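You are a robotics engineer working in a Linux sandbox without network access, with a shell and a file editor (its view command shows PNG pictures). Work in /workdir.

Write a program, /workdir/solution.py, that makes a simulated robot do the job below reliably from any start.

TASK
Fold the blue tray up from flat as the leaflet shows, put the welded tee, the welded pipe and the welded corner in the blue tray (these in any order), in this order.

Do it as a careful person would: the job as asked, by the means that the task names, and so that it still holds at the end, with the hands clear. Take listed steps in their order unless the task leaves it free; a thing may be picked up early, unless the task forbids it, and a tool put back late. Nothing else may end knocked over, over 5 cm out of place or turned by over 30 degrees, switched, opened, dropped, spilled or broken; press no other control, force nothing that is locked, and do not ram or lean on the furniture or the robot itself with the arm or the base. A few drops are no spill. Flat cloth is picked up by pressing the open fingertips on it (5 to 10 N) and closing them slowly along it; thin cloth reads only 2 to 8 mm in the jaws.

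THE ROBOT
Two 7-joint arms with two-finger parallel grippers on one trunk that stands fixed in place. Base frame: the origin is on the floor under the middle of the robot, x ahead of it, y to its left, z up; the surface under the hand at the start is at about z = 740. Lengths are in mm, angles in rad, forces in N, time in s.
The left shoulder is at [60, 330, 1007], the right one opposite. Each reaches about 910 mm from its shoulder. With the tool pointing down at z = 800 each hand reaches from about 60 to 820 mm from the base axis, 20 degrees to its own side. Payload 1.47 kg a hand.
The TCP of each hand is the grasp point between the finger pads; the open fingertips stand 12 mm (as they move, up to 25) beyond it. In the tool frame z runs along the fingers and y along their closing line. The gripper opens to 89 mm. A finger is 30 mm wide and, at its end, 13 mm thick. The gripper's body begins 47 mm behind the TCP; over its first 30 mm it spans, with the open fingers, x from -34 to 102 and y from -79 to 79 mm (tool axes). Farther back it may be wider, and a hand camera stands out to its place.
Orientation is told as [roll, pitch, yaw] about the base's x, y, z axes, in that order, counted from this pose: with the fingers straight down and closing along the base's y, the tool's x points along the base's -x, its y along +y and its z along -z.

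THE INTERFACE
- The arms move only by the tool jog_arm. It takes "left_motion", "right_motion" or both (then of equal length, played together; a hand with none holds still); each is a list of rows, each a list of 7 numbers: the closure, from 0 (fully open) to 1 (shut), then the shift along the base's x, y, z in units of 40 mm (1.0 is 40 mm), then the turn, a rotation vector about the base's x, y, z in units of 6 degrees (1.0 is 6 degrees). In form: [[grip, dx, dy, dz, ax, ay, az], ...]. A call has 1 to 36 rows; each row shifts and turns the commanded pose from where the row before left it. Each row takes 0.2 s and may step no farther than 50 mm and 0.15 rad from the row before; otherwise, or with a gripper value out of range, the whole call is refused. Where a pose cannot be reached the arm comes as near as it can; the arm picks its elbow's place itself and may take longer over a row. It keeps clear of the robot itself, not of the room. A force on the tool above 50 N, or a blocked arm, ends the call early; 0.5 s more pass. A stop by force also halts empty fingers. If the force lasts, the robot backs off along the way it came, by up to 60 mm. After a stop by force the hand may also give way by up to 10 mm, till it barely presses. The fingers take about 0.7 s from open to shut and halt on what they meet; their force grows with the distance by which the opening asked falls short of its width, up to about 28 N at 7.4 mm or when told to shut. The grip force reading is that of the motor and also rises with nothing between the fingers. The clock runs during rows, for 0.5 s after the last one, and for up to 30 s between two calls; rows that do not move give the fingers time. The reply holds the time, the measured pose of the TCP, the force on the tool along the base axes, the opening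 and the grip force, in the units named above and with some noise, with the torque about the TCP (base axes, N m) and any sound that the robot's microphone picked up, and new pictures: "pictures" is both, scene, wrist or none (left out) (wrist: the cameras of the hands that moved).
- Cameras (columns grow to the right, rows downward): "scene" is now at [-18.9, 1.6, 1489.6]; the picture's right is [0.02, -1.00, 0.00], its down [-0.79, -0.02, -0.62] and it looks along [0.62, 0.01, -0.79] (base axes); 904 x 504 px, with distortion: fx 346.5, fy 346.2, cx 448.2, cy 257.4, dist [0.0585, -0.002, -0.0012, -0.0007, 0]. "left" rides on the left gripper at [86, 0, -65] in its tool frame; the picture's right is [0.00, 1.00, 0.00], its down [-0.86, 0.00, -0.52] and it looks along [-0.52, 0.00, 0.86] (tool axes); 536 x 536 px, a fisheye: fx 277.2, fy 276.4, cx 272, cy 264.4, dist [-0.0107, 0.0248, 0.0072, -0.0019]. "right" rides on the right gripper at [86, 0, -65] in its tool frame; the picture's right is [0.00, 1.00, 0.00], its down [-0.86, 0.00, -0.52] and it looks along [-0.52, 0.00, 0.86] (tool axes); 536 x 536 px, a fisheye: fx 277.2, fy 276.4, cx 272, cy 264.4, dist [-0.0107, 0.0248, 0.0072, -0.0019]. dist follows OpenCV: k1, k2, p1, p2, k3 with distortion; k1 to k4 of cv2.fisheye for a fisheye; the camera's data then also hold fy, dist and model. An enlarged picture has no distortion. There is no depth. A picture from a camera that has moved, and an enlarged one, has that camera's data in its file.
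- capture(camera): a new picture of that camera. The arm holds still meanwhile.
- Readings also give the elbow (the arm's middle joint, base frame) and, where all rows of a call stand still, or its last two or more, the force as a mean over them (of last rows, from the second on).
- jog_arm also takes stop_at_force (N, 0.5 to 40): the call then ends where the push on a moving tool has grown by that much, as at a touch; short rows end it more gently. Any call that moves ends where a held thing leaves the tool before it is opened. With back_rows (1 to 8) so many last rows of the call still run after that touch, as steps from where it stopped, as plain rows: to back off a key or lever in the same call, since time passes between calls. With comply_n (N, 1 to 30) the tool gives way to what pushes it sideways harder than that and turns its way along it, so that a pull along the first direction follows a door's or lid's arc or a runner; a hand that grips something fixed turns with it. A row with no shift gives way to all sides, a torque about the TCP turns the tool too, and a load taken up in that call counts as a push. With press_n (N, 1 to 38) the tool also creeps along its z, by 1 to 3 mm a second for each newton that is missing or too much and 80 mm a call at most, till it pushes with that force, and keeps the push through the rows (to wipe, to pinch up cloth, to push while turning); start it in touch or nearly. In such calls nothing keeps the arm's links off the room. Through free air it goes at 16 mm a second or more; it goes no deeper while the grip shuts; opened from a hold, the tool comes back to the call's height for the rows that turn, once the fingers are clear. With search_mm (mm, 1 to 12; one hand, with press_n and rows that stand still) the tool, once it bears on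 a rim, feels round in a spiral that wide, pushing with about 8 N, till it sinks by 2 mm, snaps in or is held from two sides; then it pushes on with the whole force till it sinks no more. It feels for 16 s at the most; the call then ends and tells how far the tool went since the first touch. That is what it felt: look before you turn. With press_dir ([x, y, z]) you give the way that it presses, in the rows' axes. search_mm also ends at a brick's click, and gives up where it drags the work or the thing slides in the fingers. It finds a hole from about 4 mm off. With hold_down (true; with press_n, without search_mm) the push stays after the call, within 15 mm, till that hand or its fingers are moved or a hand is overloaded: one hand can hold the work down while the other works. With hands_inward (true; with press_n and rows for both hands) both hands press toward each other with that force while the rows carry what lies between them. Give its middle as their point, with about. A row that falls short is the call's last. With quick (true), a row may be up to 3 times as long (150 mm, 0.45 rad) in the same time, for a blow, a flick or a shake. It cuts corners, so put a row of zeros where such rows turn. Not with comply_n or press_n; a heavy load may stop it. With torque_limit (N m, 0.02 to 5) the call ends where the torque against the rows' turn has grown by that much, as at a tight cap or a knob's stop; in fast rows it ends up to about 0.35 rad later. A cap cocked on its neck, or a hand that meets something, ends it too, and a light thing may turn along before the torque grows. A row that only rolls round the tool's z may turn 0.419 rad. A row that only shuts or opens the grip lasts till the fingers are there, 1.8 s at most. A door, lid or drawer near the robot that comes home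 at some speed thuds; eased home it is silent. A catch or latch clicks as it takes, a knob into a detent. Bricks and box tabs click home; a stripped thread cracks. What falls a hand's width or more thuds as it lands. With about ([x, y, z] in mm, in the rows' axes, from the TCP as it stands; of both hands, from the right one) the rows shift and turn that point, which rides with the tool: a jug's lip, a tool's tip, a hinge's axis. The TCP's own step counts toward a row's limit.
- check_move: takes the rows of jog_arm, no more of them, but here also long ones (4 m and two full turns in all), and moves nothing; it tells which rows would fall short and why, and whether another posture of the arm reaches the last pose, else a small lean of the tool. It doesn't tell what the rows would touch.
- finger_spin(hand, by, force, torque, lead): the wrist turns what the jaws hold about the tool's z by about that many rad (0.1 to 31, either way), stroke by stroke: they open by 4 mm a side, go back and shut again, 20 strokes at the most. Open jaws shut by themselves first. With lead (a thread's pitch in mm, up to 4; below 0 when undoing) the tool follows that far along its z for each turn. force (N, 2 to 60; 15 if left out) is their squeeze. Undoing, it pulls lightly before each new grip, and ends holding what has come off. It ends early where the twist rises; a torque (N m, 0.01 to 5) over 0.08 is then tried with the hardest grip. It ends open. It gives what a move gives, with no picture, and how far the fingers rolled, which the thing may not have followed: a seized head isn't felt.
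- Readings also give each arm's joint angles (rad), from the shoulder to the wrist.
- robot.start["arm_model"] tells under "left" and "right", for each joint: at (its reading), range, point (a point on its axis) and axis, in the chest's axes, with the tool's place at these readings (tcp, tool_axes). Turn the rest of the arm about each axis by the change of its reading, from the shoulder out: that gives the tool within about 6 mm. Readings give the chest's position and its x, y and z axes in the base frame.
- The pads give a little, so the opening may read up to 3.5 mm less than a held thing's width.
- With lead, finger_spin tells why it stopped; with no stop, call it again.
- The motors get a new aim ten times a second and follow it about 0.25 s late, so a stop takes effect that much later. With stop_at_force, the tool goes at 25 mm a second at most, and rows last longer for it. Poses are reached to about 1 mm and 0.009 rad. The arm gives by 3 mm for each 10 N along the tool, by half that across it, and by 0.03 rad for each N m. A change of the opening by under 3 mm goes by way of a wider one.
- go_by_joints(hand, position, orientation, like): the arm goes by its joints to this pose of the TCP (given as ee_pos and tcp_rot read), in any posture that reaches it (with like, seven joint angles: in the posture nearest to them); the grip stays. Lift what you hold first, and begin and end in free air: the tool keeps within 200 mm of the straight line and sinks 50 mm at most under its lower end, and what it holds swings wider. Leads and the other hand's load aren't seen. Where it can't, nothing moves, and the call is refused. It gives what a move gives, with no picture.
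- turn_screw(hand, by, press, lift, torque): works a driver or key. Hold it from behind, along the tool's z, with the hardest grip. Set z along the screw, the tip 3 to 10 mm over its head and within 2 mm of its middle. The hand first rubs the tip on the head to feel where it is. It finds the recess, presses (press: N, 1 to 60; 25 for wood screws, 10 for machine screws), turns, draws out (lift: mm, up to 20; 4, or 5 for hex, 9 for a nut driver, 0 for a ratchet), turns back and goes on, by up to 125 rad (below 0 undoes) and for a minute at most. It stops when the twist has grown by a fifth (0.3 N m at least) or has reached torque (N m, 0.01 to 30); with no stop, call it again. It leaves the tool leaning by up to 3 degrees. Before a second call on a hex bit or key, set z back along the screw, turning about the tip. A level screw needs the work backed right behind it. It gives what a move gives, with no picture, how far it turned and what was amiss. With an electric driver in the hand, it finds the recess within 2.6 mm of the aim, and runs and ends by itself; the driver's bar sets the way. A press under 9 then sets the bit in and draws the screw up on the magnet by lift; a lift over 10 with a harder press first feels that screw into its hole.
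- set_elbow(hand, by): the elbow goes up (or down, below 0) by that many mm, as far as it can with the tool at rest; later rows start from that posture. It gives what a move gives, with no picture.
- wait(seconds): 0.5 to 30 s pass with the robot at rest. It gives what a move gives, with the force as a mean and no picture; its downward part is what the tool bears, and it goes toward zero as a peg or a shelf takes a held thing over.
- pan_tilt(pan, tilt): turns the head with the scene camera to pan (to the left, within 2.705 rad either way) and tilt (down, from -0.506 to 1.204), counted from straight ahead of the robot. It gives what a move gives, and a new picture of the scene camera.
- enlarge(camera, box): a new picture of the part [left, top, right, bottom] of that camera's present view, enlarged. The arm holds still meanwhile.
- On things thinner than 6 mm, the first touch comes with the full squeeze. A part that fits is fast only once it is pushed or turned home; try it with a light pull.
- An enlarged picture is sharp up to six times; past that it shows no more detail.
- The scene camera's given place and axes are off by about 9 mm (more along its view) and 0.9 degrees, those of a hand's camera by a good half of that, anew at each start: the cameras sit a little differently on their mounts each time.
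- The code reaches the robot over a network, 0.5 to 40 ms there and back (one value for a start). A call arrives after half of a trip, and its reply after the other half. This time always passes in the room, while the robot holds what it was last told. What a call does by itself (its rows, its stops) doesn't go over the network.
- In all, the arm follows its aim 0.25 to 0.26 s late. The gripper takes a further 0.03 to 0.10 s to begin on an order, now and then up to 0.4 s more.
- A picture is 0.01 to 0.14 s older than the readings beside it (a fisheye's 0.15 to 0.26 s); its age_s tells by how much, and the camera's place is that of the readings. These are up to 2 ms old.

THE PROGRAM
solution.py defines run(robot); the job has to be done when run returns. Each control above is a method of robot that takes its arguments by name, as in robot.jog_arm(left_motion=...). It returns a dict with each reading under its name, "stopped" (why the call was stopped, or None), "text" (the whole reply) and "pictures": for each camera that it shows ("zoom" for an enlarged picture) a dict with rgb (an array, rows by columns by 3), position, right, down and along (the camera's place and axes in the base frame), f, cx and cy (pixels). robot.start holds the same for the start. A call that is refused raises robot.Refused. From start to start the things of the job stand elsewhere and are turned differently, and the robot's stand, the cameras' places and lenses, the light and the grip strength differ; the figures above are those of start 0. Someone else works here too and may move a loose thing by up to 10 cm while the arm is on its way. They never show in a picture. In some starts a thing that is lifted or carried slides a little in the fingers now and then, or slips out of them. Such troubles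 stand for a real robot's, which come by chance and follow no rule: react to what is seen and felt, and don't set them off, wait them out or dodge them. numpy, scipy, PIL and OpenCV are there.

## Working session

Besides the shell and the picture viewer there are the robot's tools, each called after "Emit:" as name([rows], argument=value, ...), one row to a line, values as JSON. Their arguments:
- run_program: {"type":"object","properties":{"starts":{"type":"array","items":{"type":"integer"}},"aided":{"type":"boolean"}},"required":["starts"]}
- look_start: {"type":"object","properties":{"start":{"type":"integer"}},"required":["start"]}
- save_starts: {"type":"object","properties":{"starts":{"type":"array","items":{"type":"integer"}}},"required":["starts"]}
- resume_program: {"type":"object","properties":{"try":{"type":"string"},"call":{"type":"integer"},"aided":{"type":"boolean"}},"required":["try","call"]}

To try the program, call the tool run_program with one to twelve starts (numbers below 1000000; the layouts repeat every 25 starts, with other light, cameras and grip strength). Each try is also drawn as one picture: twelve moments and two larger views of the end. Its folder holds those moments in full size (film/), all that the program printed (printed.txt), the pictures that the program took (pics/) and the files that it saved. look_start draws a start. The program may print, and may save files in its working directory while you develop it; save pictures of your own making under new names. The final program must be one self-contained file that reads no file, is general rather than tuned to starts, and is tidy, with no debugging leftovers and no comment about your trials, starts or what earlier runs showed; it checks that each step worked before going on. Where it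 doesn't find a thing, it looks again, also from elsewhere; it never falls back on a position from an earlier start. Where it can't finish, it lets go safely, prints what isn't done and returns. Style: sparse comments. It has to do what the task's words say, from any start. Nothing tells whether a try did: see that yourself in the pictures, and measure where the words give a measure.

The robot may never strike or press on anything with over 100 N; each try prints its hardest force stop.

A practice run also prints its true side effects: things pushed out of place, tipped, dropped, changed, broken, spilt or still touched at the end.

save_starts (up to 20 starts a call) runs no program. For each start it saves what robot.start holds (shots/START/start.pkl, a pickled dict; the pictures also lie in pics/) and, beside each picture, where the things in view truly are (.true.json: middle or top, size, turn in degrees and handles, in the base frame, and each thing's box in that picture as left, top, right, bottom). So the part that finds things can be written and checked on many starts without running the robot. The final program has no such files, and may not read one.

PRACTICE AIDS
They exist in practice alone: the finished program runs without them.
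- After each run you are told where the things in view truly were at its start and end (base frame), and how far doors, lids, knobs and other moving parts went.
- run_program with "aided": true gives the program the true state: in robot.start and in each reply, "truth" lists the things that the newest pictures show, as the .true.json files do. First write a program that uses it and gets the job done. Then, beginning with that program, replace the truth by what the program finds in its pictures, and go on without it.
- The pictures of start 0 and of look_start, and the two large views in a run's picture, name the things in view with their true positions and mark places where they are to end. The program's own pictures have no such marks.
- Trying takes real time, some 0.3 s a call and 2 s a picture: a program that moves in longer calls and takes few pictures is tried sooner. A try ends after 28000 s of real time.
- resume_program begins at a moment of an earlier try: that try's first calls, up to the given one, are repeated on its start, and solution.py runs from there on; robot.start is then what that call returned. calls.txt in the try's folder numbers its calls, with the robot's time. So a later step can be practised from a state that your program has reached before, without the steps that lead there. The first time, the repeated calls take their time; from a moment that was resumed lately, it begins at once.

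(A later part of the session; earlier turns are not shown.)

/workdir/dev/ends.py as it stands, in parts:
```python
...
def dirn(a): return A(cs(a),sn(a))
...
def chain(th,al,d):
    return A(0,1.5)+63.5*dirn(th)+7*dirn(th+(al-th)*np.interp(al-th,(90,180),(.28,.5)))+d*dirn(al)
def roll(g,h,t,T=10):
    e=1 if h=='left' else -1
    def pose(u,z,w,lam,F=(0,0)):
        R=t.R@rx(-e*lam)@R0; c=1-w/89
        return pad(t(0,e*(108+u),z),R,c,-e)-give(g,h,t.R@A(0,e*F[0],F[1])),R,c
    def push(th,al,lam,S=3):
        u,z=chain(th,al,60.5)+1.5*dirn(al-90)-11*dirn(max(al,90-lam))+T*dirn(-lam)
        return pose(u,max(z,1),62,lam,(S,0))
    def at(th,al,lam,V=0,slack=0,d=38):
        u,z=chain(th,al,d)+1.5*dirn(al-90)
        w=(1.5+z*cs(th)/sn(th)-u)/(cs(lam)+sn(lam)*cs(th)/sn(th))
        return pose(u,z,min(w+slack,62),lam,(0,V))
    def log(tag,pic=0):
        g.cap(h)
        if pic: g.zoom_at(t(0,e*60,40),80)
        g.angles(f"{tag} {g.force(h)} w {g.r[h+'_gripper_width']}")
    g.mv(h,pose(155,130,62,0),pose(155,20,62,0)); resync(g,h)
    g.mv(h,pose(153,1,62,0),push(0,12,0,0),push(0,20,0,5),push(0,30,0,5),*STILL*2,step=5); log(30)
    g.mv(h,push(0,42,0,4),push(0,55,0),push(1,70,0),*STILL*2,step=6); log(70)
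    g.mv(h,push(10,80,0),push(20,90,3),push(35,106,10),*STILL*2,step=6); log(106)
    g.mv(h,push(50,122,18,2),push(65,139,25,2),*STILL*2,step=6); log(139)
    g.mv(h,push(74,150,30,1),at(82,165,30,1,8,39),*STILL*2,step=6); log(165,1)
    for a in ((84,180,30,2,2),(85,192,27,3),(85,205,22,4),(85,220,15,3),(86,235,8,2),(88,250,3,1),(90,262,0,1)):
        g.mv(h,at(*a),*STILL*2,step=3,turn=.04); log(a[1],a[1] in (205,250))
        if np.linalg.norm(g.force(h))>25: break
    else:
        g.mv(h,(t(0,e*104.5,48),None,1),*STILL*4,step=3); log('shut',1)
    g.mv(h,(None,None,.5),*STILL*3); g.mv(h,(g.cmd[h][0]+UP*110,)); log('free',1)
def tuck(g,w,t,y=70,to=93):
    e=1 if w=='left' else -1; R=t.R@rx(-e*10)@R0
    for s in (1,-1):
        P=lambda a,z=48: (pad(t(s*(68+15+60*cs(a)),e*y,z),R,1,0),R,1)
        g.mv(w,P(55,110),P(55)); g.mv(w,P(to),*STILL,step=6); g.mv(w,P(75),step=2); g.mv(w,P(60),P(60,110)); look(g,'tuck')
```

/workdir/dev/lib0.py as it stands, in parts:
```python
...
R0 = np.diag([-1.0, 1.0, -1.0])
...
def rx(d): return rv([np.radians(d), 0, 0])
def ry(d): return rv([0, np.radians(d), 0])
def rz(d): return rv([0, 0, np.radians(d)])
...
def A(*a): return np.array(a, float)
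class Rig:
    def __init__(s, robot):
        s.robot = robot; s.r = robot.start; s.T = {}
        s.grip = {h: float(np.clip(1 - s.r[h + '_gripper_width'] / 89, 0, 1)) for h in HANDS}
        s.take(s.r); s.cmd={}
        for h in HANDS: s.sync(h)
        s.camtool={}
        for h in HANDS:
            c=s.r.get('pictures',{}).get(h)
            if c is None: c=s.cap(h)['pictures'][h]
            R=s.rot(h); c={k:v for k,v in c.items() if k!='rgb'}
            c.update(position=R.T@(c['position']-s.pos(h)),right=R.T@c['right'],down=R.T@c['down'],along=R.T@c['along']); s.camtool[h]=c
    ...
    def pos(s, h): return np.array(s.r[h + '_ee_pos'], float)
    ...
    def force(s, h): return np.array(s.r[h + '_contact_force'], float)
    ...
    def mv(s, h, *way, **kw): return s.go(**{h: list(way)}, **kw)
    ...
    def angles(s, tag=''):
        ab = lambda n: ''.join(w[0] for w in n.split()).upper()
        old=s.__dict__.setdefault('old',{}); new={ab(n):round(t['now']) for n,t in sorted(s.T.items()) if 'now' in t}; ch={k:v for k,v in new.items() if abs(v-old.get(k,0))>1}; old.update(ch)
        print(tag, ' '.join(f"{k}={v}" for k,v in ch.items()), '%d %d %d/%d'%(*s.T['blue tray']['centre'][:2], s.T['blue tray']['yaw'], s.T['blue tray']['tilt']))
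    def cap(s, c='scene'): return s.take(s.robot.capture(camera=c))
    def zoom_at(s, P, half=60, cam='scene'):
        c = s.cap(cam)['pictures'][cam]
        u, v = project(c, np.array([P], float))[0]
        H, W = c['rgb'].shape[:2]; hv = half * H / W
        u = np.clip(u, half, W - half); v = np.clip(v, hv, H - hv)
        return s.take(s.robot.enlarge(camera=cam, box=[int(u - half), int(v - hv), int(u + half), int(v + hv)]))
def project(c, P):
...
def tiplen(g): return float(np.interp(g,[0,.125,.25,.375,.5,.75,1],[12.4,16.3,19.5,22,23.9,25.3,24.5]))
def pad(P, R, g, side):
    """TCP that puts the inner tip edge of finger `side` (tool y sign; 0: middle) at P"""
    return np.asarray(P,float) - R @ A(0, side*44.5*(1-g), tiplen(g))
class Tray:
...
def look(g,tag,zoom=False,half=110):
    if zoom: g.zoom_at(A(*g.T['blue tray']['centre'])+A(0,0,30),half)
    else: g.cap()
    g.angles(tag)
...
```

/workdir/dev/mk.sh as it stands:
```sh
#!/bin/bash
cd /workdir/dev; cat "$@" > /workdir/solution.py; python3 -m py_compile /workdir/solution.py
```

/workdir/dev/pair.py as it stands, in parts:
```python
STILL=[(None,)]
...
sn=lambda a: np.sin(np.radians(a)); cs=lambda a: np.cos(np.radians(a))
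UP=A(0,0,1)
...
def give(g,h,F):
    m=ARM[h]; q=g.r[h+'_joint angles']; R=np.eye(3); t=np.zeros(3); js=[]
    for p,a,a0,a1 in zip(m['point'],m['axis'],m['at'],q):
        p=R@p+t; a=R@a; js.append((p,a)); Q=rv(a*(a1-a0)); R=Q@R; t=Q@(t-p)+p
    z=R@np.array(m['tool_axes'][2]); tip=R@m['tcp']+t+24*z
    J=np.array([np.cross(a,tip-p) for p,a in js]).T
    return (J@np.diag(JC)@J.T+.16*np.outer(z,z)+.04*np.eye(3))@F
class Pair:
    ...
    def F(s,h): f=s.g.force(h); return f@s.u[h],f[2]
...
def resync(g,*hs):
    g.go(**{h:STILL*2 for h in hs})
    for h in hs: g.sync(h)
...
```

View /workdir/pics/m.png

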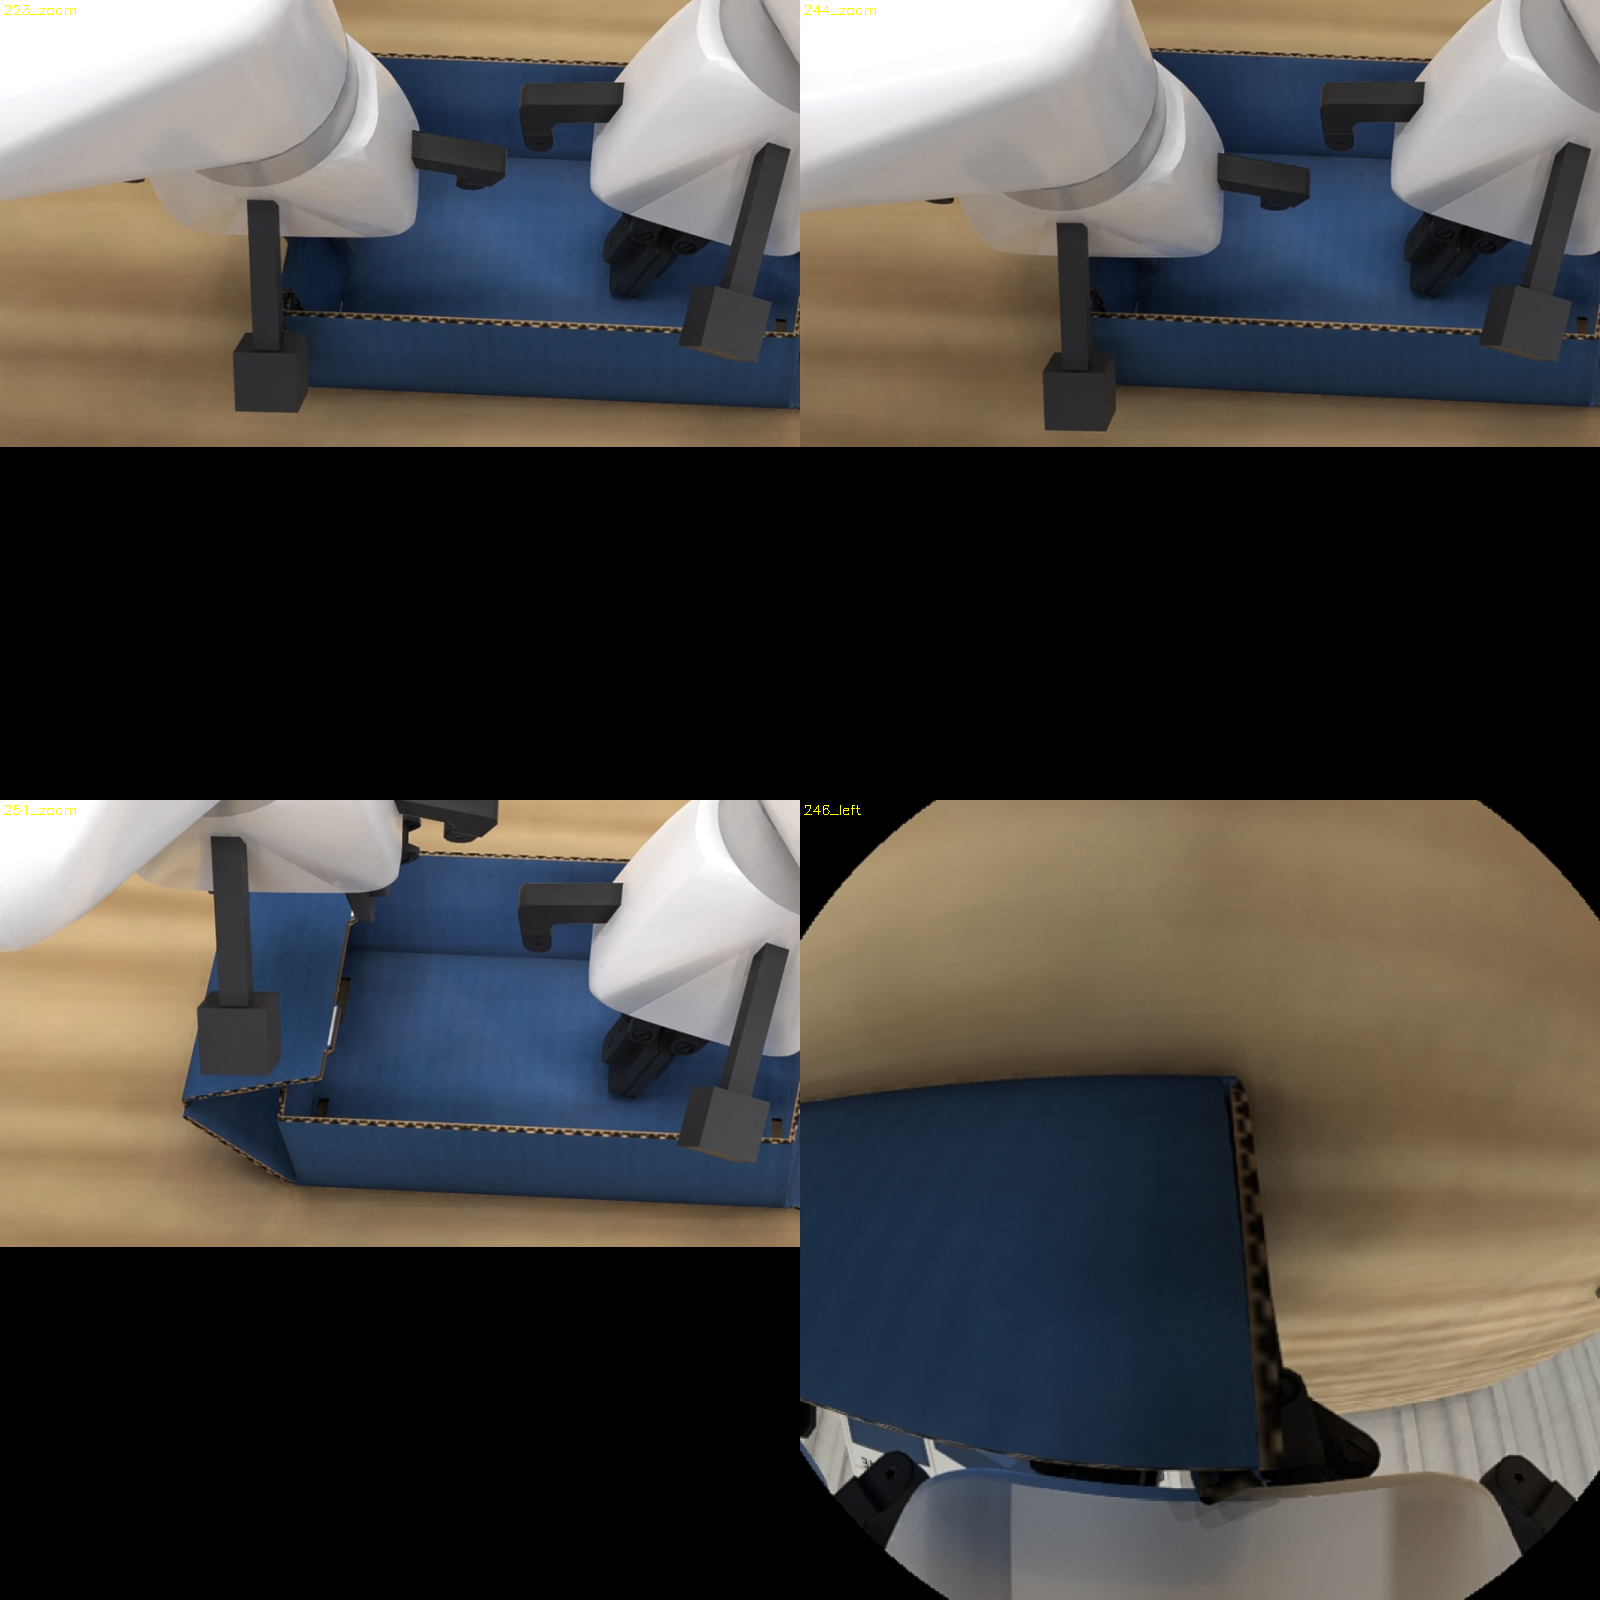

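```bash
cd /workdir; python3 - <<'E'
s=open('/workdir/dev/ends.py').read()
a=s.index('def roll'); b=s.index('def tuck')
s=s[:a]+'''def brace(g,h,t):
    e=1 if h=='left' else -1; R=t.R@rx(-e*8)@rz(90*e)@R0
    P=lambda z,w,n=0: (pad(t(0,e*106,z+2),R,1-w/89,0)-give(g,h,UP*n),R,1-w/89)
    g.mv(h,P(130,89)); g.mv(h,P(75,89)); resync(g,h)
    g.mv(h,P(64,89,6),*STILL*2,step=4); look(g,f'touch {g.force(h)}')
    for z,w,n in ((63,84,8),(62,78,10),(61,72,12),(60,66,16)):
        g.mv(h,P(z,w,n),*STILL*3,step=4); look(g,f'brace {g.force(h)} {g.pos(h)[2]+tiplen(1-w/89)-740:.1f}',w==66)
def roll(g,h,t,T=10):
    e=1 if h=='left' else -1
    def pose(u,z,w,lam,F=(0,0),psi=22):
        R=t.R@rx(-e*lam)@ry(-psi)@R0; c=1-w/89
        return pad(t(psi*1.3-15,e*(108+u),z),R,c,-e)-R@A(15,0,0)-give(g,h,t.R@A(0,e*F[0],F[1])),R,c
    def push(th,al,lam,S=3,psi=0):
        u,z=chain(th,al,60.5)+1.5*dirn(al-90)-11*dirn(max(al,90-lam))+T*dirn(-lam)
        return pose(u,max(z,1),62,lam,(S,0),psi)
    def at(th,al,lam,V=0,slack=0,d=38,psi=22):
        u,z=chain(th,al,d)+1.5*dirn(al-90)
        w=(1.5+z*cs(th)/sn(th)-u)/(cs(lam)+sn(lam)*cs(th)/sn(th))
        return pose(u,z,min(w+slack,62),lam,(0,V),psi)
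    def log(tag,pic=0):
        g.cap(h)
        if pic: g.zoom_at(t(0,e*60,40),80)
        g.angles(f"{tag} z {g.pos(h)[2]-740:.1f} {g.force(h)} w {g.r[h+'_gripper_width']}")
    g.mv(h,pose(155,130,62,0,psi=0),pose(155,20,62,0,psi=0)); resync(g,h)
    g.mv(h,pose(153,1,62,0,psi=0),push(0,12,0,0),push(0,20,0,5),push(0,30,0,5),push(0,42,0,4),push(0,55,0),push(1,70,0),*STILL*2,step=6); log(70)
    g.mv(h,push(10,80,0),push(20,90,3),push(35,106,10),*STILL*2,step=6); log(106)
    g.mv(h,push(50,122,18,2),push(65,139,25,2),push(74,150,30,1),at(82,165,30,1,8,39,0),*STILL*2,step=6); log(165,1)
    for a in ((84,180,30,2,2,38,0),(85,192,27,3,0,38,0),(85,205,22,4,0,38,3),(85,220,15,3,0,38,8),(86,235,8,2,0,38,13),(88,250,3,1,0,40,18),(90,262,0,1,0,42,22)):
        g.mv(h,at(*a),*STILL*2,step=3,turn=.04); log(a[1],a[1] in (205,))
        if np.linalg.norm(g.force(h))>25: break
    else:
        P=lambda z,w,n=0: pose(-3.5-w/2,z,w,0,(0,n))
        g.mv(h,P(22,11),*STILL*3,step=3); log('w11',1)
        for z in (16,12,9,6,3,0,-3):
            g.mv(h,P(z,11),*STILL*2,step=2); log(z)
            if g.force(h)[2]>28: break
        g.mv(h,(None,None,1),*STILL*4); log('shut',1)
    g.mv(h,(g.cmd[h][0]+UP*5,),(None,None,.5),*STILL*3); g.mv(h,(g.cmd[h][0]+UP*110,)); log('free',1)
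'''+s[b:]
open('/workdir/dev/ends.py','w').write(s)
E
cat > dev/e14.py <<'E'
def run(robot):
    g = Rig(robot); g.cap(); t=Tray(g); look(g,'start')
    g.mv('right',(g.pos('right')+UP*130,))
    brace(g,'right',t); t=Tray(g); roll(g,'left',t)
E
dev/mk.sh lib0.py clear.py pair.py ends.py e14.py; sed -n 128,150p runs/030_start7/calls.txt | tr '\n' ';'
```

```text
128 226.3 s capture;129 226.3 s capture;130 226.4 s capture;131 226.4 s capture;132 227.7 s jog_arm;133 230.6 s jog_arm;134 231.9 s jog_arm;135 232.8 s jog_arm;136 235.7 s jog_arm;137 235.7 s capture;138 239.0 s jog_arm;139 241.1 s jog_arm;140 243.6 s jog_arm;141 244.9 s jog_arm;142 244.9 s capture;143 248.0 s jog_arm;144 250.1 s jog_arm;145 252.6 s jog_arm;146 253.7 s jog_arm;147 253.7 s capture;148 256.2 s jog_arm;149 257.1 s jog_arm;150 260.9 s jog_arm;
```

Emit:
resume_program(try="030_start7", call=147, aided=true)

```text
start 7: the program ran to its end; ended at 315 s after 74 calls; force stops 0; side effects: tray right front ear is still touched; tray right back ear is still touched; picture: runs/032_start7/film.png
truly, at the start (base frame, mm): blue tray middle [565.0, 71.0, 741.0], turned -92.0 degrees; welded tee middle [566.0, 444.0, 758.0], turned -146.0 degrees; blue tray inside top [569.0, 71.0, 743.0], turned -92.0 degrees; welded pipe middle [515.0, -297.0, 760.0], turned 98.0 degrees; welded corner middle [431.0, -246.0, 758.0], turned -140.0 degrees; blue tray right front ear middle [463.0, -60.0, 741.0], turned to 0.0 degrees (shut 90.0, open 0.0); blue tray right inner wall middle [556.0, -138.0, 741.0], turned to 0.0 degrees (shut 90.0, open 0.0); blue tray right wall top middle [558.0, -103.0, 741.0], turned to 0.0 degrees (shut 90.0, open 0.0); blue tray left front ear middle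 [474.0, 210.0, 741.0], turned to 0.0 degrees (shut 90.0, open 0.0); blue tray right outer wall middle [559.0, -69.0, 741.0], turned to 0.0 degrees (shut 90.0, open 0.0); blue tray front wall middle [467.0, 75.0, 741.0], turned to 0.0 degrees (shut 90.0, open 0.0); blue tray left outer wall middle [570.0, 211.0, 741.0], turned to 0.0 degrees (shut 90.0, open 0.0); blue tray left wall top middle [572.0, 246.0, 741.0], turned to 0.0 degrees (shut 90.0, open 0.0); blue tray left inner wall middle [573.0, 280.0, 741.0], turned to 0.0 degrees (shut 90.0, open 0.0); blue tray right back ear middle [656.0, -67.0, 741.0], turned to 0.0 degrees (shut 90.0, open 0.0); blue tray left back ear middle [667.0, 202.0, 741.0], turned to 0.0 degrees (shut 90.0, open 0.0)
truly, at the end (base frame, mm): blue tray middle [515.0, 60.0, 741.0], turned -89.0 degrees; welded tee middle [566.0, 444.0, 758.0], turned -146.0 degrees; blue tray inside top [519.0, 60.0, 743.0], turned -89.0 degrees; welded pipe middle [515.0, -297.0, 760.0], turned 98.0 degrees; welded corner middle [431.0, -246.0, 758.0], turned -140.0 degrees; blue tray right front ear middle [480.0, -48.0, 772.0], turned to 85.7 degrees (shut 90.0, open 0.0); blue tray right back ear middle [557.0, -44.0, 775.0], turned to 90.6 degrees (shut 90.0, open 0.0); blue tray left inner wall middle [512.0, 177.0, 805.0], turned to 79.6 degrees (shut 90.0, open 0.0); blue tray right outer wall middle [518.0, -80.0, 742.0], turned to 0.7 degrees (shut 90.0, open 0.0); blue tray left wall top middle [512.0, 207.0, 795.0], turned to 35.1 degrees (shut 90.0, open 0.0); blue tray right wall top middle [518.0, -115.0, 742.0], turned to -0.2 degrees (shut 90.0, open 0.0); blue tray left back ear middle [553.0, 166.0, 775.0], turned to 88.2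 degrees (shut 90.0, open 0.0); blue tray left outer wall middle [512.0, 188.0, 766.0], turned to 51.8 degrees (shut 90.0, open 0.0); blue tray left front ear middle [476.0, 164.0, 772.0], turned to 89.2 degrees (shut 90.0, open 0.0); blue tray right inner wall middle [519.0, -149.0, 749.0], turned to 11.2 degrees (shut 90.0, open 0.0); blue tray front wall middle [448.0, 58.0, 773.0], turned to 89.5 degrees (shut 90.0, open 0.0)
truly, parts that move: blue tray right front ear turns from 90 (shut) to 0 (open) degrees: 0 at the start, 0 to 92.1 on the way, 85.7 at the end; blue tray right inner wall turns from 90 (shut) to 0 (open) degrees: 0 at the start, 0 to 11.3 on the way, 11.2 at the end; blue tray right wall top turns from 90 (shut) to 0 (open) degrees: 0 at the start, -0.2 to 0 on the way, -0.2 at the end; blue tray left front ear turns from 90 (shut) to 0 (open) degrees: 0 at the start, 0 to 92.8 on the way, 89.2 at the end; blue tray right outer wall turns from 90 (shut) to 0 (open) degrees: 0 at the start, -0.1 to 0.7 on the way, 0.7 at the end; blue tray front wall turns from 90 (shut) to 0 (open) degrees: 0 at the start, 0 to 92.1 on the way, 89.5 at the end; blue tray left outer wall turns from 90 (shut) to 0 (open) degrees: 0 at the start, -0.1 to 90.5 on the way, 51.8 at the end; blue tray left wall top turns from 90 (shut) to 0 (open) degrees: 0 at the start, -0.1 to 66 on the way, 35.1 at the end
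  > taken
start BW=83 FW=82 LBE=92 LFE=93 LIW=10 RBE=77 RFE=89 RIW=11 510 56 -89/0
touch [-0.1  0.2  4. ] RBE=83 RFE=91 507 55 -89/0
brace [-0.5 -0.6  6.7] 90.5 BW=86 FW=87 507 55 -89/0
brace [0.3 0.3 7. ] 92.9 BW=90 FW=90 507 55 -89/0
brace [0.2 1.  8.5] 95.6 BW=92 FW=92 507 55 -89/0
brace [ 0.6  0.3 13. ] 98.5  507 55 -89/0
70 z 71.8 [-0.2  2.8  0.9] w 63.0 LIW=32 LOW=9 LWT=15 507 55 -89/0
106 z 106.4 [0.3 1.8 0.1] w 62.1 LIW=56 LOW=34 507 55 -89/0
165 z 89.3 [0.1 0.3 1.1] w 54.5 LIW=71 LOW=78 LWT=12 507 55 -89/0
180 z 81.1 [ 2.  -0.4  2.6] w 48.8 LIW=84 LOW=80 RBE=85 507 55 -89/0
192 z 74.9 [0.6 0.4 1.6] w 46.5 LIW=95 LOW=84 LWT=10 507 55 -89/0
205 z 70.8 [ 1.  -2.3  1.8] w 43.0 LIW=107 507 55 -89/0
220 z 67.9 [-0.6 -2.9  4.3] w 36.8 LIW=120 507 55 -90/0
235 z 62.5 [0.9 1.8 2.2] w 30.2 BW=90 LBE=90 LFE=90 LIW=134 LOW=90 LWT=8 RFE=86 510 60 -91/0
250 z 59.5 [-2.2 -0.7  5.8] w 23.4 LIW=139 LWT=15 RBE=88 RFE=89 512 55 -91/0
262 z 55.3 [-3.3  0.1  8.5] w 17.7 LIW=131 LWT=35 514 55 -92/0
w11 z 53.2 [-2.1 -0.2  4.5] w 13.6 LIW=126 LWT=46 514 55 -92/0
16 z 47.2 [-1.5  2.2  6.3] w 9.6 LIW=123 LWT=56 515 55 -91/0
12 z 42.4 [-0.5 -0.6  5.3] w 11.9 LWT=54 RBE=90 516 56 -91/0
9 z 38.5 [1.  1.7 2.7] w 13.1 LWT=52 517 56 -91/0
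6 z 37.3 [1.3 1.4 3.1] w 12.4 LWT=54 517 56 -91/0
3 z 35.0 [-0.4  1.8  7.6] w 12.4  517 56 -91/0
0 z 34.6 [-3.5  3.8 14.2] w 12.4 LIW=121 LWT=56 517 56 -91/0
-3 z 33.5 [-4.1  5.1 18.9] w 12.4 BW=88 LIW=113 LWT=64 517 56 -91/0
shut z 33.3 [-2.1  3.2 16.6] w 10.1 LWT=66 RFE=91 518 54 -91/0
free z 140.3 [ 0.  -0.3  0.5] w 44.1 FW=90 LBE=88 LIW=80 LOW=52 LWT=35 RFE=86 515 60 -89/0
```

```bash
cd /workdir; tail -12 runs/032_start7/calls.txt | tr '\n' ';'; cat > dev/e15.py <<'E'
def run(robot):
    g = Rig(robot); g.cap(); t=Tray(g); look(g,'start'); h='left'; e=1
    def log(tag,pic=0):
        g.cap(h)
        if pic: g.zoom_at(t(0,e*100,40),50)
        g.angles(f"{tag} z {g.pos(h)[2]-740:.1f} {g.force(h)} w {g.r[h+'_gripper_width']}")
    g.grip[h]=1-9/89
    for i in range(12):
        r=g.mv(h,(g.cmd[h][0]-UP*2,),*STILL*2,step=2); log(i)
        if g.force(h)[2]>40 or r['stopped']: break
    log('pressed',1)
    g.mv(h,(None,None,1),*STILL*4); log('shut')
    g.mv(h,(g.cmd[h][0]+UP*15,),(None,None,.5),*STILL*3); g.mv(h,(g.cmd[h][0]+UP*110,)); log('free',1)
E
dev/mk.sh lib0.py clear.py pair.py ends.py e15.py
```

```text
210 309.2 s capture;211 310.5 s jog_arm;212 310.5 s capture;213 312.2 s jog_arm;214 312.2 s capture;215 312.2 s capture;216 312.3 s enlarge;217 314.2 s jog_arm;218 315.4 s jog_arm;219 315.4 s capture;220 315.4 s capture;221 315.4 s enlarge;
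```

Emit:
resume_program(try="032_start7", call=216, aided=true)

```text
start 7: the program ran to its end; ended at 325 s after 26 calls; force stops 0; side effects: tray right front ear is still touched; tray right back ear is still touched; picture: runs/033_start7/film.png
truly, at the start (base frame, mm): blue tray middle [565.0, 71.0, 741.0], turned -92.0 degrees; welded tee middle [566.0, 444.0, 758.0], turned -146.0 degrees; blue tray inside top [569.0, 71.0, 743.0], turned -92.0 degrees; welded pipe middle [515.0, -297.0, 760.0], turned 98.0 degrees; welded corner middle [431.0, -246.0, 758.0], turned -140.0 degrees; blue tray right front ear middle [463.0, -60.0, 741.0], turned to 0.0 degrees (shut 90.0, open 0.0); blue tray right inner wall middle [556.0, -138.0, 741.0], turned to 0.0 degrees (shut 90.0, open 0.0); blue tray right wall top middle [558.0, -103.0, 741.0], turned to 0.0 degrees (shut 90.0, open 0.0); blue tray left front ear middle [474.0, 210.0, 741.0], turned to 0.0 degrees (shut 90.0, open 0.0); blue tray right outer wall middle [559.0, -69.0, 741.0], turned to 0.0 degrees (shut 90.0, open 0.0); blue tray front wall middle [467.0, 75.0, 741.0], turned to 0.0 degrees (shut 90.0, open 0.0); blue tray left outer wall middle [570.0, 211.0, 741.0], turned to 0.0 degrees (shut 90.0, open 0.0); blue tray left wall top middle [572.0, 246.0, 741.0], turned to 0.0 degrees (shut 90.0, open 0.0); blue tray left inner wall middle [573.0, 280.0, 741.0], turned to 0.0 degrees (shut 90.0, open 0.0); blue tray right back ear middle [656.0, -67.0, 741.0], turned to 0.0 degrees (shut 90.0, open 0.0); blue tray left back ear middle [667.0, 202.0, 741.0], turned to 0.0 degrees (shut 90.0, open 0.0)
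truly, at the end (base frame, mm): blue tray middle [517.0, 59.0, 741.0], turned -90.0 degrees; welded tee middle [566.0, 444.0, 758.0], turned -146.0 degrees; blue tray inside top [521.0, 59.0, 743.0], turned -90.0 degrees; welded pipe middle [515.0, -297.0, 760.0], turned 98.0 degrees; welded corner middle [431.0, -246.0, 758.0], turned -140.0 degrees; blue tray right front ear middle [480.0, -46.0, 772.0], turned to 88.7 degrees (shut 90.0, open 0.0); blue tray right back ear middle [557.0, -46.0, 775.0], turned to 88.6 degrees (shut 90.0, open 0.0); blue tray left inner wall middle [517.0, 176.0, 804.0], turned to 76.7 degrees (shut 90.0, open 0.0); blue tray right outer wall middle [517.0, -81.0, 742.0], turned to 0.8 degrees (shut 90.0, open 0.0); blue tray left wall top middle [517.0, 207.0, 795.0], turned to 39.7 degrees (shut 90.0, open 0.0); blue tray right wall top middle [517.0, -115.0, 742.0], turned to -0.2 degrees (shut 90.0, open 0.0); blue tray left back ear middle [558.0, 166.0, 775.0], turned to 86.7 degrees (shut 90.0, open 0.0); blue tray left front ear middle [480.0, 165.0, 772.0], turned to 89.3 degrees (shut 90.0, open 0.0); blue tray left outer wall middle [517.0, 187.0, 766.0], turned to 51.9 degrees (shut 90.0, open 0.0); blue tray right inner wall middle [517.0, -149.0, 749.0], turned to 11.2 degrees (shut 90.0, open 0.0); blue tray front wall middle [450.0, 59.0, 773.0], turned to 88.6 degrees (shut 90.0, open 0.0)
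truly, parts that move: blue tray right front ear turns from 90 (shut) to 0 (open) degrees: 0 at the start, 0 to 92.1 on the way, 88.7 at the end; blue tray right inner wall turns from 90 (shut) to 0 (open) degrees: 0 at the start, 0 to 11.2 on the way, 11.2 at the end; blue tray right wall top turns from 90 (shut) to 0 (open) degrees: 0 at the start, -0.2 to 0 on the way, -0.2 at the end; blue tray left front ear turns from 90 (shut) to 0 (open) degrees: 0 at the start, 0 to 92.8 on the way, 89.3 at the end; blue tray right outer wall turns from 90 (shut) to 0 (open) degrees: 0 at the start, 0 to 0.8 on the way, 0.8 at the end; blue tray front wall turns from 90 (shut) to 0 (open) degrees: 0 at the start, 0 to 92.1 on the way, 88.6 at the end; blue tray left outer wall turns from 90 (shut) to 0 (open) degrees: 0 at the start, 0 to 90.5 on the way, 51.9 at the end; blue tray left wall top turns from 90 (shut) to 0 (open) degrees: 0 at the start, -0.1 to 75 on the way, 39.7 at the end
  > 5.68 times; it has an f, cx and cy of its own
start BW=88 LBE=90 LFE=90 LIW=114 LOW=90 LWT=66 RBE=90 RFE=91 RIW=11 518 54 -91/0
0 z 32.5 [-2.5  4.9 18.5] w 11.0 LIW=109 LWT=70 518 54 -91/0
1 z 32.5 [-4.4  5.8 24.5] w 11.0  518 54 -91/0
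2 z 32.4 [-6.1  7.5 28.9] w 11.0  518 54 -91/0
3 z 32.3 [-5.8  6.9 32.9] w 11.0  518 54 -91/0
4 z 32.2 [-8.2  8.7 39.1] w 11.0 BW=86 518 54 -91/0
5 z 32.1 [-8.8  8.1 41.3] w 11.0  518 54 -91/0
pressed z 32.1 [-8.8  8.1 41.3] w 11.0  518 54 -91/0
shut z 31.9 [-8.4 10.6 45.7] w 10.7  518 54 -91/0
free z 139.6 [-0.2  0.4  0. ] w 45.1 FW=89 LBE=87 LIW=77 LOW=52 LWT=40 RFE=89 517 59 -90/0
```

```bash
cd /workdir; python3 - <<'E'
s=open('/workdir/dev/ends.py').read()
s=s.replace("psi=22):\n        R=t.R@rx(-e*lam)@ry(-psi)@R0; c=1-w/89\n        return pad(t(psi*1.3-15,","psi=35):\n        R=t.R@rx(-e*lam)@ry(-psi)@R0; c=1-w/89\n        return pad(t(-2,")
s=s.replace("d=38,psi=22","d=38,psi=35")
s=s.replace("g.mv(h,push(10,80,0),push(20,90,3),push(35,106,10),*STILL*2,step=6)","g.mv(h,push(10,80,0,3,6),push(20,90,3,3,12),push(35,106,10,3,20),*STILL*2,step=6,turn=.08)")
s=s.replace("push(50,122,18,2),push(65,139,25,2),push(74,150,30,1),at(82,165,30,1,8,39,0),*STILL*2,step=6)","push(50,122,18,2,28),push(65,139,25,2,35),push(74,150,30,1,35),at(82,165,30,1,8,39),*STILL*2,step=6,turn=.08)")
s=s.replace("((84,180,30,2,2,38,0),(85,192,27,3,0,38,0),(85,205,22,4,0,38,3),(85,220,15,3,0,38,8),(86,235,8,2,0,38,13),(88,250,3,1,0,40,18),(90,262,0,1,0,42,22))","((84,180,30,2,2),(85,192,27,3),(85,205,22,4),(85,220,15,3),(86,235,8,2),(88,250,3,1,0,40),(90,262,0,1,0,42))")
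s=s.replace("(16,12,9,6,3,0,-3):","(16,12,9,6,3,0,-3,-6):").replace(">28: break",">30: break")
open('/workdir/dev/ends.py','w').write(s)
E
cat > dev/e14.py <<'E'
def run(robot):
    g = Rig(robot); g.cap(); t=Tray(g); look(g,'start')
    roll(g,'left',t)
E
dev/mk.sh lib0.py clear.py pair.py ends.py e14.py; grep -n enlarge runs/032_start7/calls.txt | tail -6
```

```text
166:166 266.6 s enlarge
176:176 282.9 s enlarge
184:184 288.7 s enlarge
197:197 299.0 s enlarge
216:216 312.3 s enlarge
221:221 315.4 s enlarge
```

Emit:
resume_program(try="032_start7", call=166, aided=true)

```text
start 7: the program ran to its end; ended at 314 s after 58 calls; force stops 0; side effects: tray right front ear is still touched; tray right back ear is still touched; picture: runs/034_start7/film.png
truly, at the start (base frame, mm): blue tray middle [565.0, 71.0, 741.0], turned -92.0 degrees; welded tee middle [566.0, 444.0, 758.0], turned -146.0 degrees; blue tray inside top [569.0, 71.0, 743.0], turned -92.0 degrees; welded pipe middle [515.0, -297.0, 760.0], turned 98.0 degrees; welded corner middle [431.0, -246.0, 758.0], turned -140.0 degrees; blue tray right front ear middle [463.0, -60.0, 741.0], turned to 0.0 degrees (shut 90.0, open 0.0); blue tray right inner wall middle [556.0, -138.0, 741.0], turned to 0.0 degrees (shut 90.0, open 0.0); blue tray right wall top middle [558.0, -103.0, 741.0], turned to 0.0 degrees (shut 90.0, open 0.0); blue tray left front ear middle [474.0, 210.0, 741.0], turned to 0.0 degrees (shut 90.0, open 0.0); blue tray right outer wall middle [559.0, -69.0, 741.0], turned to 0.0 degrees (shut 90.0, open 0.0); blue tray front wall middle [467.0, 75.0, 741.0], turned to 0.0 degrees (shut 90.0, open 0.0); blue tray left outer wall middle [570.0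, 211.0, 741.0], turned to 0.0 degrees (shut 90.0, open 0.0); blue tray left wall top middle [572.0, 246.0, 741.0], turned to 0.0 degrees (shut 90.0, open 0.0); blue tray left inner wall middle [573.0, 280.0, 741.0], turned to 0.0 degrees (shut 90.0, open 0.0); blue tray right back ear middle [656.0, -67.0, 741.0], turned to 0.0 degrees (shut 90.0, open 0.0); blue tray left back ear middle [667.0, 202.0, 741.0], turned to 0.0 degrees (shut 90.0, open 0.0)
truly, at the end (base frame, mm): blue tray middle [506.0, 62.0, 741.0], turned -90.0 degrees; welded tee middle [566.0, 444.0, 758.0], turned -146.0 degrees; blue tray inside top [510.0, 62.0, 743.0], turned -90.0 degrees; welded pipe middle [515.0, -297.0, 760.0], turned 98.0 degrees; welded corner middle [431.0, -246.0, 758.0], turned -140.0 degrees; blue tray right back ear middle [545.0, -44.0, 773.0], turned to 89.1 degrees (shut 90.0, open 0.0); blue tray right front ear middle [468.0, -42.0, 773.0], turned to 92.3 degrees (shut 90.0, open 0.0); blue tray left inner wall middle [505.0, 178.0, 804.0], turned to 78.2 degrees (shut 90.0, open 0.0); blue tray right outer wall middle [507.0, -78.0, 742.0], turned to 0.5 degrees (shut 90.0, open 0.0); blue tray right wall top middle [507.0, -113.0, 742.0], turned to -0.2 degrees (shut 90.0, open 0.0); blue tray left wall top middle [505.0, 209.0, 795.0], turned to 39.1 degrees (shut 90.0, open 0.0); blue tray left front ear middle [467.0, 167.0, 773.0], turned to 88.8 degrees (shut 90.0, open 0.0); blue tray right inner wall middle [507.0, -147.0, 748.0], turned to 11.2 degrees (shut 90.0, open 0.0); blue tray left back ear middle [543.0, 167.0, 773.0], turned to 88.5 degrees (shut 90.0, open 0.0); blue tray left outer wall middle [505.0, 189.0, 766.0], turned to 51.8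 degrees (shut 90.0, open 0.0); blue tray back wall middle [574.0, 62.0, 773.0], turned to 86.8 degrees (shut 90.0, open 0.0)
truly, parts that move: blue tray right front ear turns from 90 (shut) to 0 (open) degrees: 0 at the start, 0 to 92.3 on the way, 92.3 at the end; blue tray right inner wall turns from 90 (shut) to 0 (open) degrees: 0 at the start, 0 to 11.2 on the way, 11.2 at the end; blue tray right wall top turns from 90 (shut) to 0 (open) degrees: 0 at the start, -0.2 to 0 on the way, -0.2 at the end; blue tray left front ear turns from 90 (shut) to 0 (open) degrees: 0 at the start, 0 to 92.8 on the way, 88.8 at the end; blue tray right outer wall turns from 90 (shut) to 0 (open) degrees: 0 at the start, 0 to 0.6 on the way, 0.5 at the end; blue tray front wall turns from 90 (shut) to 0 (open) degrees: 0 at the start, 0 to 92.1 on the way, 88.1 at the end; blue tray left outer wall turns from 90 (shut) to 0 (open) degrees: 0 at the start, 0 to 90.5 on the way, 51.8 at the end; blue tray left wall top turns from 90 (shut) to 0 (open) degrees: 0 at the start, -0.1 to 70.4 on the way, 39.1 at the end
  > 4.12 times; it has an f, cx and cy of its own
start BW=92 FW=92 LBE=92 LFE=93 RBE=84 RFE=92 RIW=11 507 55 -89/0
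70 z 72.2 [-0.4  2.8  1.3] w 63.2 LIW=35 LOW=7 LWT=15 507 55 -89/0
106 z 110.7 [0.5 2.3 0.8] w 62.5 LIW=58 LOW=35 LWT=13 507 55 -89/0
165 z 93.5 [ 0.6 -0.3  1.6] w 54.2 LIW=72 LOW=78 507 55 -89/0
180 z 84.4 [ 1.  -0.4  2.4] w 49.0 LIW=86 LOW=80 507 55 -89/0
192 z 78.2 [0.3 0.7 2.5] w 46.5 LIW=95 LOW=85 LWT=10 507 55 -89/0
205 z 74.1 [ 0.3 -0.4  2.3] w 42.2 LIW=107 507 55 -89/0
220 z 68.6 [ 1.2 -1.   0.2] w 35.8 LIW=123 507 55 -89/0
235 z 63.8 [ 0.9 -0.6  2.7] w 29.1 LBE=90 LFE=90 LIW=136 LOW=89 LWT=8 507 56 -89/0
250 z 59.9 [-0.7 -0.9  6.6] w 23.6 LIW=139 LWT=15 RBE=86 507 56 -89/0
262 z 54.7 [ 1.6 -0.3  5.6] w 17.1 LIW=129 LWT=38 507 56 -89/0
w11 z 52.4 [-0.1 -0.2  7. ] w 12.8 LIW=125 LWT=50 507 56 -89/0
16 z 46.0 [ 0.1 -0.2  4.4] w 11.5 LIW=123 LWT=53 507 57 -89/0
12 z 44.3 [-3.   0.6 10.7] w 11.5 LWT=55 507 57 -89/0
9 z 43.3 [-4.2  1.8 18.4] w 11.2 LIW=117 LWT=60 507 57 -89/0
6 z 42.0 [-5.6  1.4 21.6] w 11.2 LIW=108 LWT=70 507 57 -89/0
3 z 41.6 [-6.2  2.3 27.2] w 11.4  507 57 -89/0
0 z 41.7 [-6.7  9.  37.6] w 12.5 FW=88 RBE=88 507 59 -90/0
shut z 41.2 [-4.6  8.2 37. ] w 11.8  507 59 -90/0
free z 142.9 [-0.5 -0.3  0.8] w 43.8 BW=87 LBE=88 LIW=78 LOW=52 LWT=39 506 62 -90/0
```

```bash
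cd /workdir; grep -n enlarge runs/034_start7/calls.txt | tail -3; cat > dev/e15.py <<'E'
def run(robot):
    g = Rig(robot); g.cap(); t=Tray(g); look(g,'start'); h='left'; e=1
    def log(tag,pic=0):
        g.cap(h)
        if pic: g.zoom_at(t(0,e*100,40),50)
        g.angles(f"{tag} z {g.pos(h)[2]-740:.1f} {g.force(h)} w {g.r[h+'_gripper_width']} {g.r[h+'_grasp_force']}")
    g.mv(h,(None,None,1-6/89),*STILL*4); log('pinch')
    for i in range(12):
        r=g.mv(h,(g.cmd[h][0]-UP*2.5,),*STILL*2,step=2); log(i)
        if g.force(h)[2]>36 or r['stopped']: break
    log('pressed',1)
    g.mv(h,(None,None,1),*STILL*4); log('shut')
    g.mv(h,(None,None,.8),*STILL*3); log('open')
    g.mv(h,(g.cmd[h][0]+UP*20,),(None,None,.5),*STILL*3); g.mv(h,(g.cmd[h][0]+UP*110,)); log('free',1)
E
dev/mk.sh lib0.py clear.py pair.py ends.py e15.py
```

```text
201:201 297.0 s enlarge
219:219 310.6 s enlarge
224:224 313.8 s enlarge
```

Emit:
resume_program(try="034_start7", call=205, aided=true)

```text
start 7: the program ran to its end; ended at 319 s after 29 calls; force stops 0; side effects: tray right front ear is still touched; tray right back ear is still touched; picture: runs/035_start7/film.png
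truly, at the start (base frame, mm): blue tray middle [565.0, 71.0, 741.0], turned -92.0 degrees; welded tee middle [566.0, 444.0, 758.0], turned -146.0 degrees; blue tray inside top [569.0, 71.0, 743.0], turned -92.0 degrees; welded pipe middle [515.0, -297.0, 760.0], turned 98.0 degrees; welded corner middle [431.0, -246.0, 758.0], turned -140.0 degrees; blue tray right front ear middle [463.0, -60.0, 741.0], turned to 0.0 degrees (shut 90.0, open 0.0); blue tray right inner wall middle [556.0, -138.0, 741.0], turned to 0.0 degrees (shut 90.0, open 0.0); blue tray right wall top middle [558.0, -103.0, 741.0], turned to 0.0 degrees (shut 90.0, open 0.0); blue tray left front ear middle [474.0, 210.0, 741.0], turned to 0.0 degrees (shut 90.0, open 0.0); blue tray right outer wall middle [559.0, -69.0, 741.0], turned to 0.0 degrees (shut 90.0, open 0.0); blue tray front wall middle [467.0, 75.0, 741.0], turned to 0.0 degrees (shut 90.0, open 0.0); blue tray left outer wall middle [570.0, 211.0, 741.0], turned to 0.0 degrees (shut 90.0, open 0.0); blue tray left wall top middle [572.0, 246.0, 741.0], turned to 0.0 degrees (shut 90.0, open 0.0); blue tray left inner wall middle [573.0, 280.0, 741.0], turned to 0.0 degrees (shut 90.0, open 0.0); blue tray right back ear middle [656.0, -67.0, 741.0], turned to 0.0 degrees (shut 90.0, open 0.0); blue tray left back ear middle [667.0, 202.0, 741.0], turned to 0.0 degrees (shut 90.0, open 0.0)
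truly, at the end (base frame, mm): blue tray middle [511.0, 58.0, 741.0], turned -90.0 degrees; welded tee middle [566.0, 444.0, 758.0], turned -146.0 degrees; blue tray inside top [515.0, 58.0, 743.0], turned -90.0 degrees; welded pipe middle [515.0, -297.0, 760.0], turned 98.0 degrees; welded corner middle [431.0, -246.0, 758.0], turned -140.0 degrees; blue tray right front ear middle [475.0, -47.0, 771.0], turned to 89.6 degrees (shut 90.0, open 0.0); blue tray right back ear middle [548.0, -48.0, 772.0], turned to 87.9 degrees (shut 90.0, open 0.0); blue tray right outer wall middle [511.0, -82.0, 742.0], turned to 0.2 degrees (shut 90.0, open 0.0); blue tray left wall top middle [511.0, 163.0, 805.0], turned to 85.6 degrees (shut 90.0, open 0.0); blue tray right wall top middle [511.0, -117.0, 742.0], turned to -0.2 degrees (shut 90.0, open 0.0); blue tray right inner wall middle [511.0, -151.0, 748.0], turned to 11.2 degrees (shut 90.0, open 0.0); blue tray left inner wall middle [511.0, 159.0, 774.0], turned to 93.7 degrees (shut 90.0, open 0.0); blue tray left outer wall middle [511.0, 166.0, 773.0], turned to 89.6 degrees (shut 90.0, open 0.0); blue tray left front ear middle [474.0, 163.0, 771.0], turned to 89.6 degrees (shut 90.0, open 0.0); blue tray left back ear middle [547.0, 163.0, 772.0], turned to 89.6 degrees (shut 90.0, open 0.0); blue tray front wall middle [445.0, 58.0, 773.0], turned to 90.8 degrees (shut 90.0, open 0.0)
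truly, parts that move: blue tray right front ear turns from 90 (shut) to 0 (open) degrees: 0 at the start, 0 to 92.1 on the way, 89.6 at the end; blue tray right inner wall turns from 90 (shut) to 0 (open) degrees: 0 at the start, 0 to 11.2 on the way, 11.2 at the end; blue tray right wall top turns from 90 (shut) to 0 (open) degrees: 0 at the start, -0.2 to 0 on the way, -0.2 at the end; blue tray left front ear turns from 90 (shut) to 0 (open) degrees: 0 at the start, 0 to 92.8 on the way, 89.6 at the end; blue tray right outer wall turns from 90 (shut) to 0 (open) degrees: 0 at the start, 0 to 0.6 on the way, 0.2 at the end; blue tray front wall turns from 90 (shut) to 0 (open) degrees: 0 at the start, 0 to 92.1 on the way, 90.8 at the end; blue tray left outer wall turns from 90 (shut) to 0 (open) degrees: 0 at the start, 0 to 90.5 on the way, 89.6 at the end; blue tray left wall top turns from 90 (shut) to 0 (open) degrees: 0 at the start, -0.1 to 86.6 on the way, 85.6 at the end
  > taken
start BW=90 FW=91 LBE=90 LFE=90 LIW=123 LOW=90 LWT=53 RBE=86 RFE=89 RIW=11 509 59 -90/0
pinch z 43.8 [-1.3  2.5 12. ] w 9.8 13.8 LWT=57 509 59 -90/0
0 z 43.5 [-3.3  1.7 16. ] w 9.8 12.9 LIW=120 LWT=59 509 59 -90/0
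1 z 43.3 [-5.1  2.8 21.7] w 9.8 12.8  509 58 -90/0
2 z 43.1 [-6.2  4.5 28. ] w 10.1 13.2 LIW=118 LWT=62 509 58 -90/0
3 z 42.2 [-8.1  5.4 32.4] w 10.3 13.7 LIW=108 LWT=72 509 58 -90/0
  > heard: click, click
4 z 41.0 [-7.1  6.7 34. ] w 10.3 14.2 LIW=100 LWT=80 509 58 -90/0
5 z 40.5 [-7.   7.  39.6] w 10.3 14.5 LIW=97 LWT=84 509 58 -90/0
pressed z 40.5 [-7.   7.  39.6] w 10.3 14.5  509 58 -90/0
shut z 39.6 [-5.8  6.5 37.5] w 10.3 27.6 LIW=94 LWT=87 509 58 -90/0
open z 40.1 [0.6 0.  1.6] w 17.8 0.0 RBE=88 511 58 -90/0
free z 155.3 [-0.4 -1.   1.1] w 45.0 0.2  511 58 -90/0
```

```bash
cd /workdir; cat > dev/top.py <<'E'
import sys,pickle,json,glob
exec(open('/workdir/dev/lib0.py').read())
ims=[]
for s in range(12):
    d=pickle.load(open(f'/workdir/shots/{s}/start.pkl','rb')); c=d['pictures']['scene']
    xs=np.arange(1000,280,-2.6); ys=np.arange(680,-680,-2.6)
    X,Y=np.meshgrid(xs,ys,indexing='ij'); uv=project(c,np.c_[X.ravel(),Y.ravel(),np.full(X.size,741)]).astype('f4').reshape(*X.shape,2)
    im=cv2.remap(c['rgb'],uv[...,0],uv[...,1],cv2.INTER_CUBIC)
    P=lambda x,y:(int((680-y)/2.6),int((1000-x)/2.6))
    for x in (400,500,600,700): cv2.line(im,P(x,680),P(x,640),(255,255,0),1); cv2.putText(im,str(x),P(x,640),0,.35,(255,255,0))
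    T={t['name']:t for t in json.load(open(glob.glob(f'/workdir/shots/{s}/pics/*scene.true.json')[0]))['things']}
    line=[s,np.round(d['head pan, tilt'],2)]
    for n,t in T.items():
        if n.startswith('welded'): cv2.circle(im,P(*t['centre'][:2]),12,(255,0,0),1)
        if n.startswith('welded') or n=='blue tray': line+=[n.split()[1],[int(v) for v in t['centre']],int(t['yaw'])]
    print(*line)
    cv2.rectangle(im,P(505+130,50+165),P(505-130,50-165),(0,255,0),1); cv2.rectangle(im,P(505+66,50+290),P(505-66,50-290),(0,255,0),1)
    cv2.putText(im,str(s),(5,20),0,.7,(255,255,0),2); ims.append(im)
cv2.imwrite('/workdir/pics/m.png',np.vstack([np.hstack(ims[i:i+3]) for i in range(0,12,3)])[...,::-1])
E
python3 dev/top.py
```

```text
0 [0.  0.9] tray [618, -36, 743] 74 tee [564, 298, 758] 31 pipe [548, -401, 760] -156 corner [609, -439, 758] -97
1 [0.1 0.9] tray [490, -21, 741] 111 tee [536, 366, 758] -142 pipe [636, -309, 760] 87 corner [560, -297, 758] 6
2 [-0.2  0.9] tray [664, 166, 741] -86 tee [454, 110, 758] 80 pipe [439, -338, 760] -121 corner [540, -497, 758] -152
3 [-0.2  0.9] tray [519, -134, 742] -4 tee [482, 81, 758] -62 pipe [589, -378, 760] -43 corner [481, -468, 758] -128
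4 [0.1 0.9] tray [575, 10, 743] 139 tee [548, 291, 758] 26 pipe [502, -254, 760] 11 corner [681, -272, 758] -160
5 [-0.2  0.9] tray [489, -87, 741] 101 tee [577, 295, 758] 6 pipe [373, -415, 760] -38 corner [615, -352, 758] -101
6 [0.1 0.9] tray [556, 55, 741] -80 tee [615, 410, 758] -4 pipe [709, -259, 760] -1 corner [825, -222, 758] 88
7 [0.  0.9] tray [565, 71, 741] -92 tee [566, 444, 758] -146 pipe [515, -297, 760] 98 corner [431, -246, 758] -140
8 [-0.2  0.8] tray [591, 93, 747] 152 tee [625, 297, 758] -92 pipe [433, -477, 760] 106 corner [765, -255, 758] 69
9 [0.3 0.9] tray [564, 167, 742] -134 tee [512, 396, 758] -21 pipe [649, -130, 760] -80 corner [604, -58, 758] -148
10 [0.1 0.9] tray [578, 138, 741] -104 tee [518, 382, 758] -28 pipe [634, -127, 760] -81 corner [664, -217, 758] -113
11 [0.2 0.9] tray [574, 167, 741] 61 tee [449, 365, 758] 39 pipe [635, -192, 760] -94 corner [433, -64, 758] 144
```

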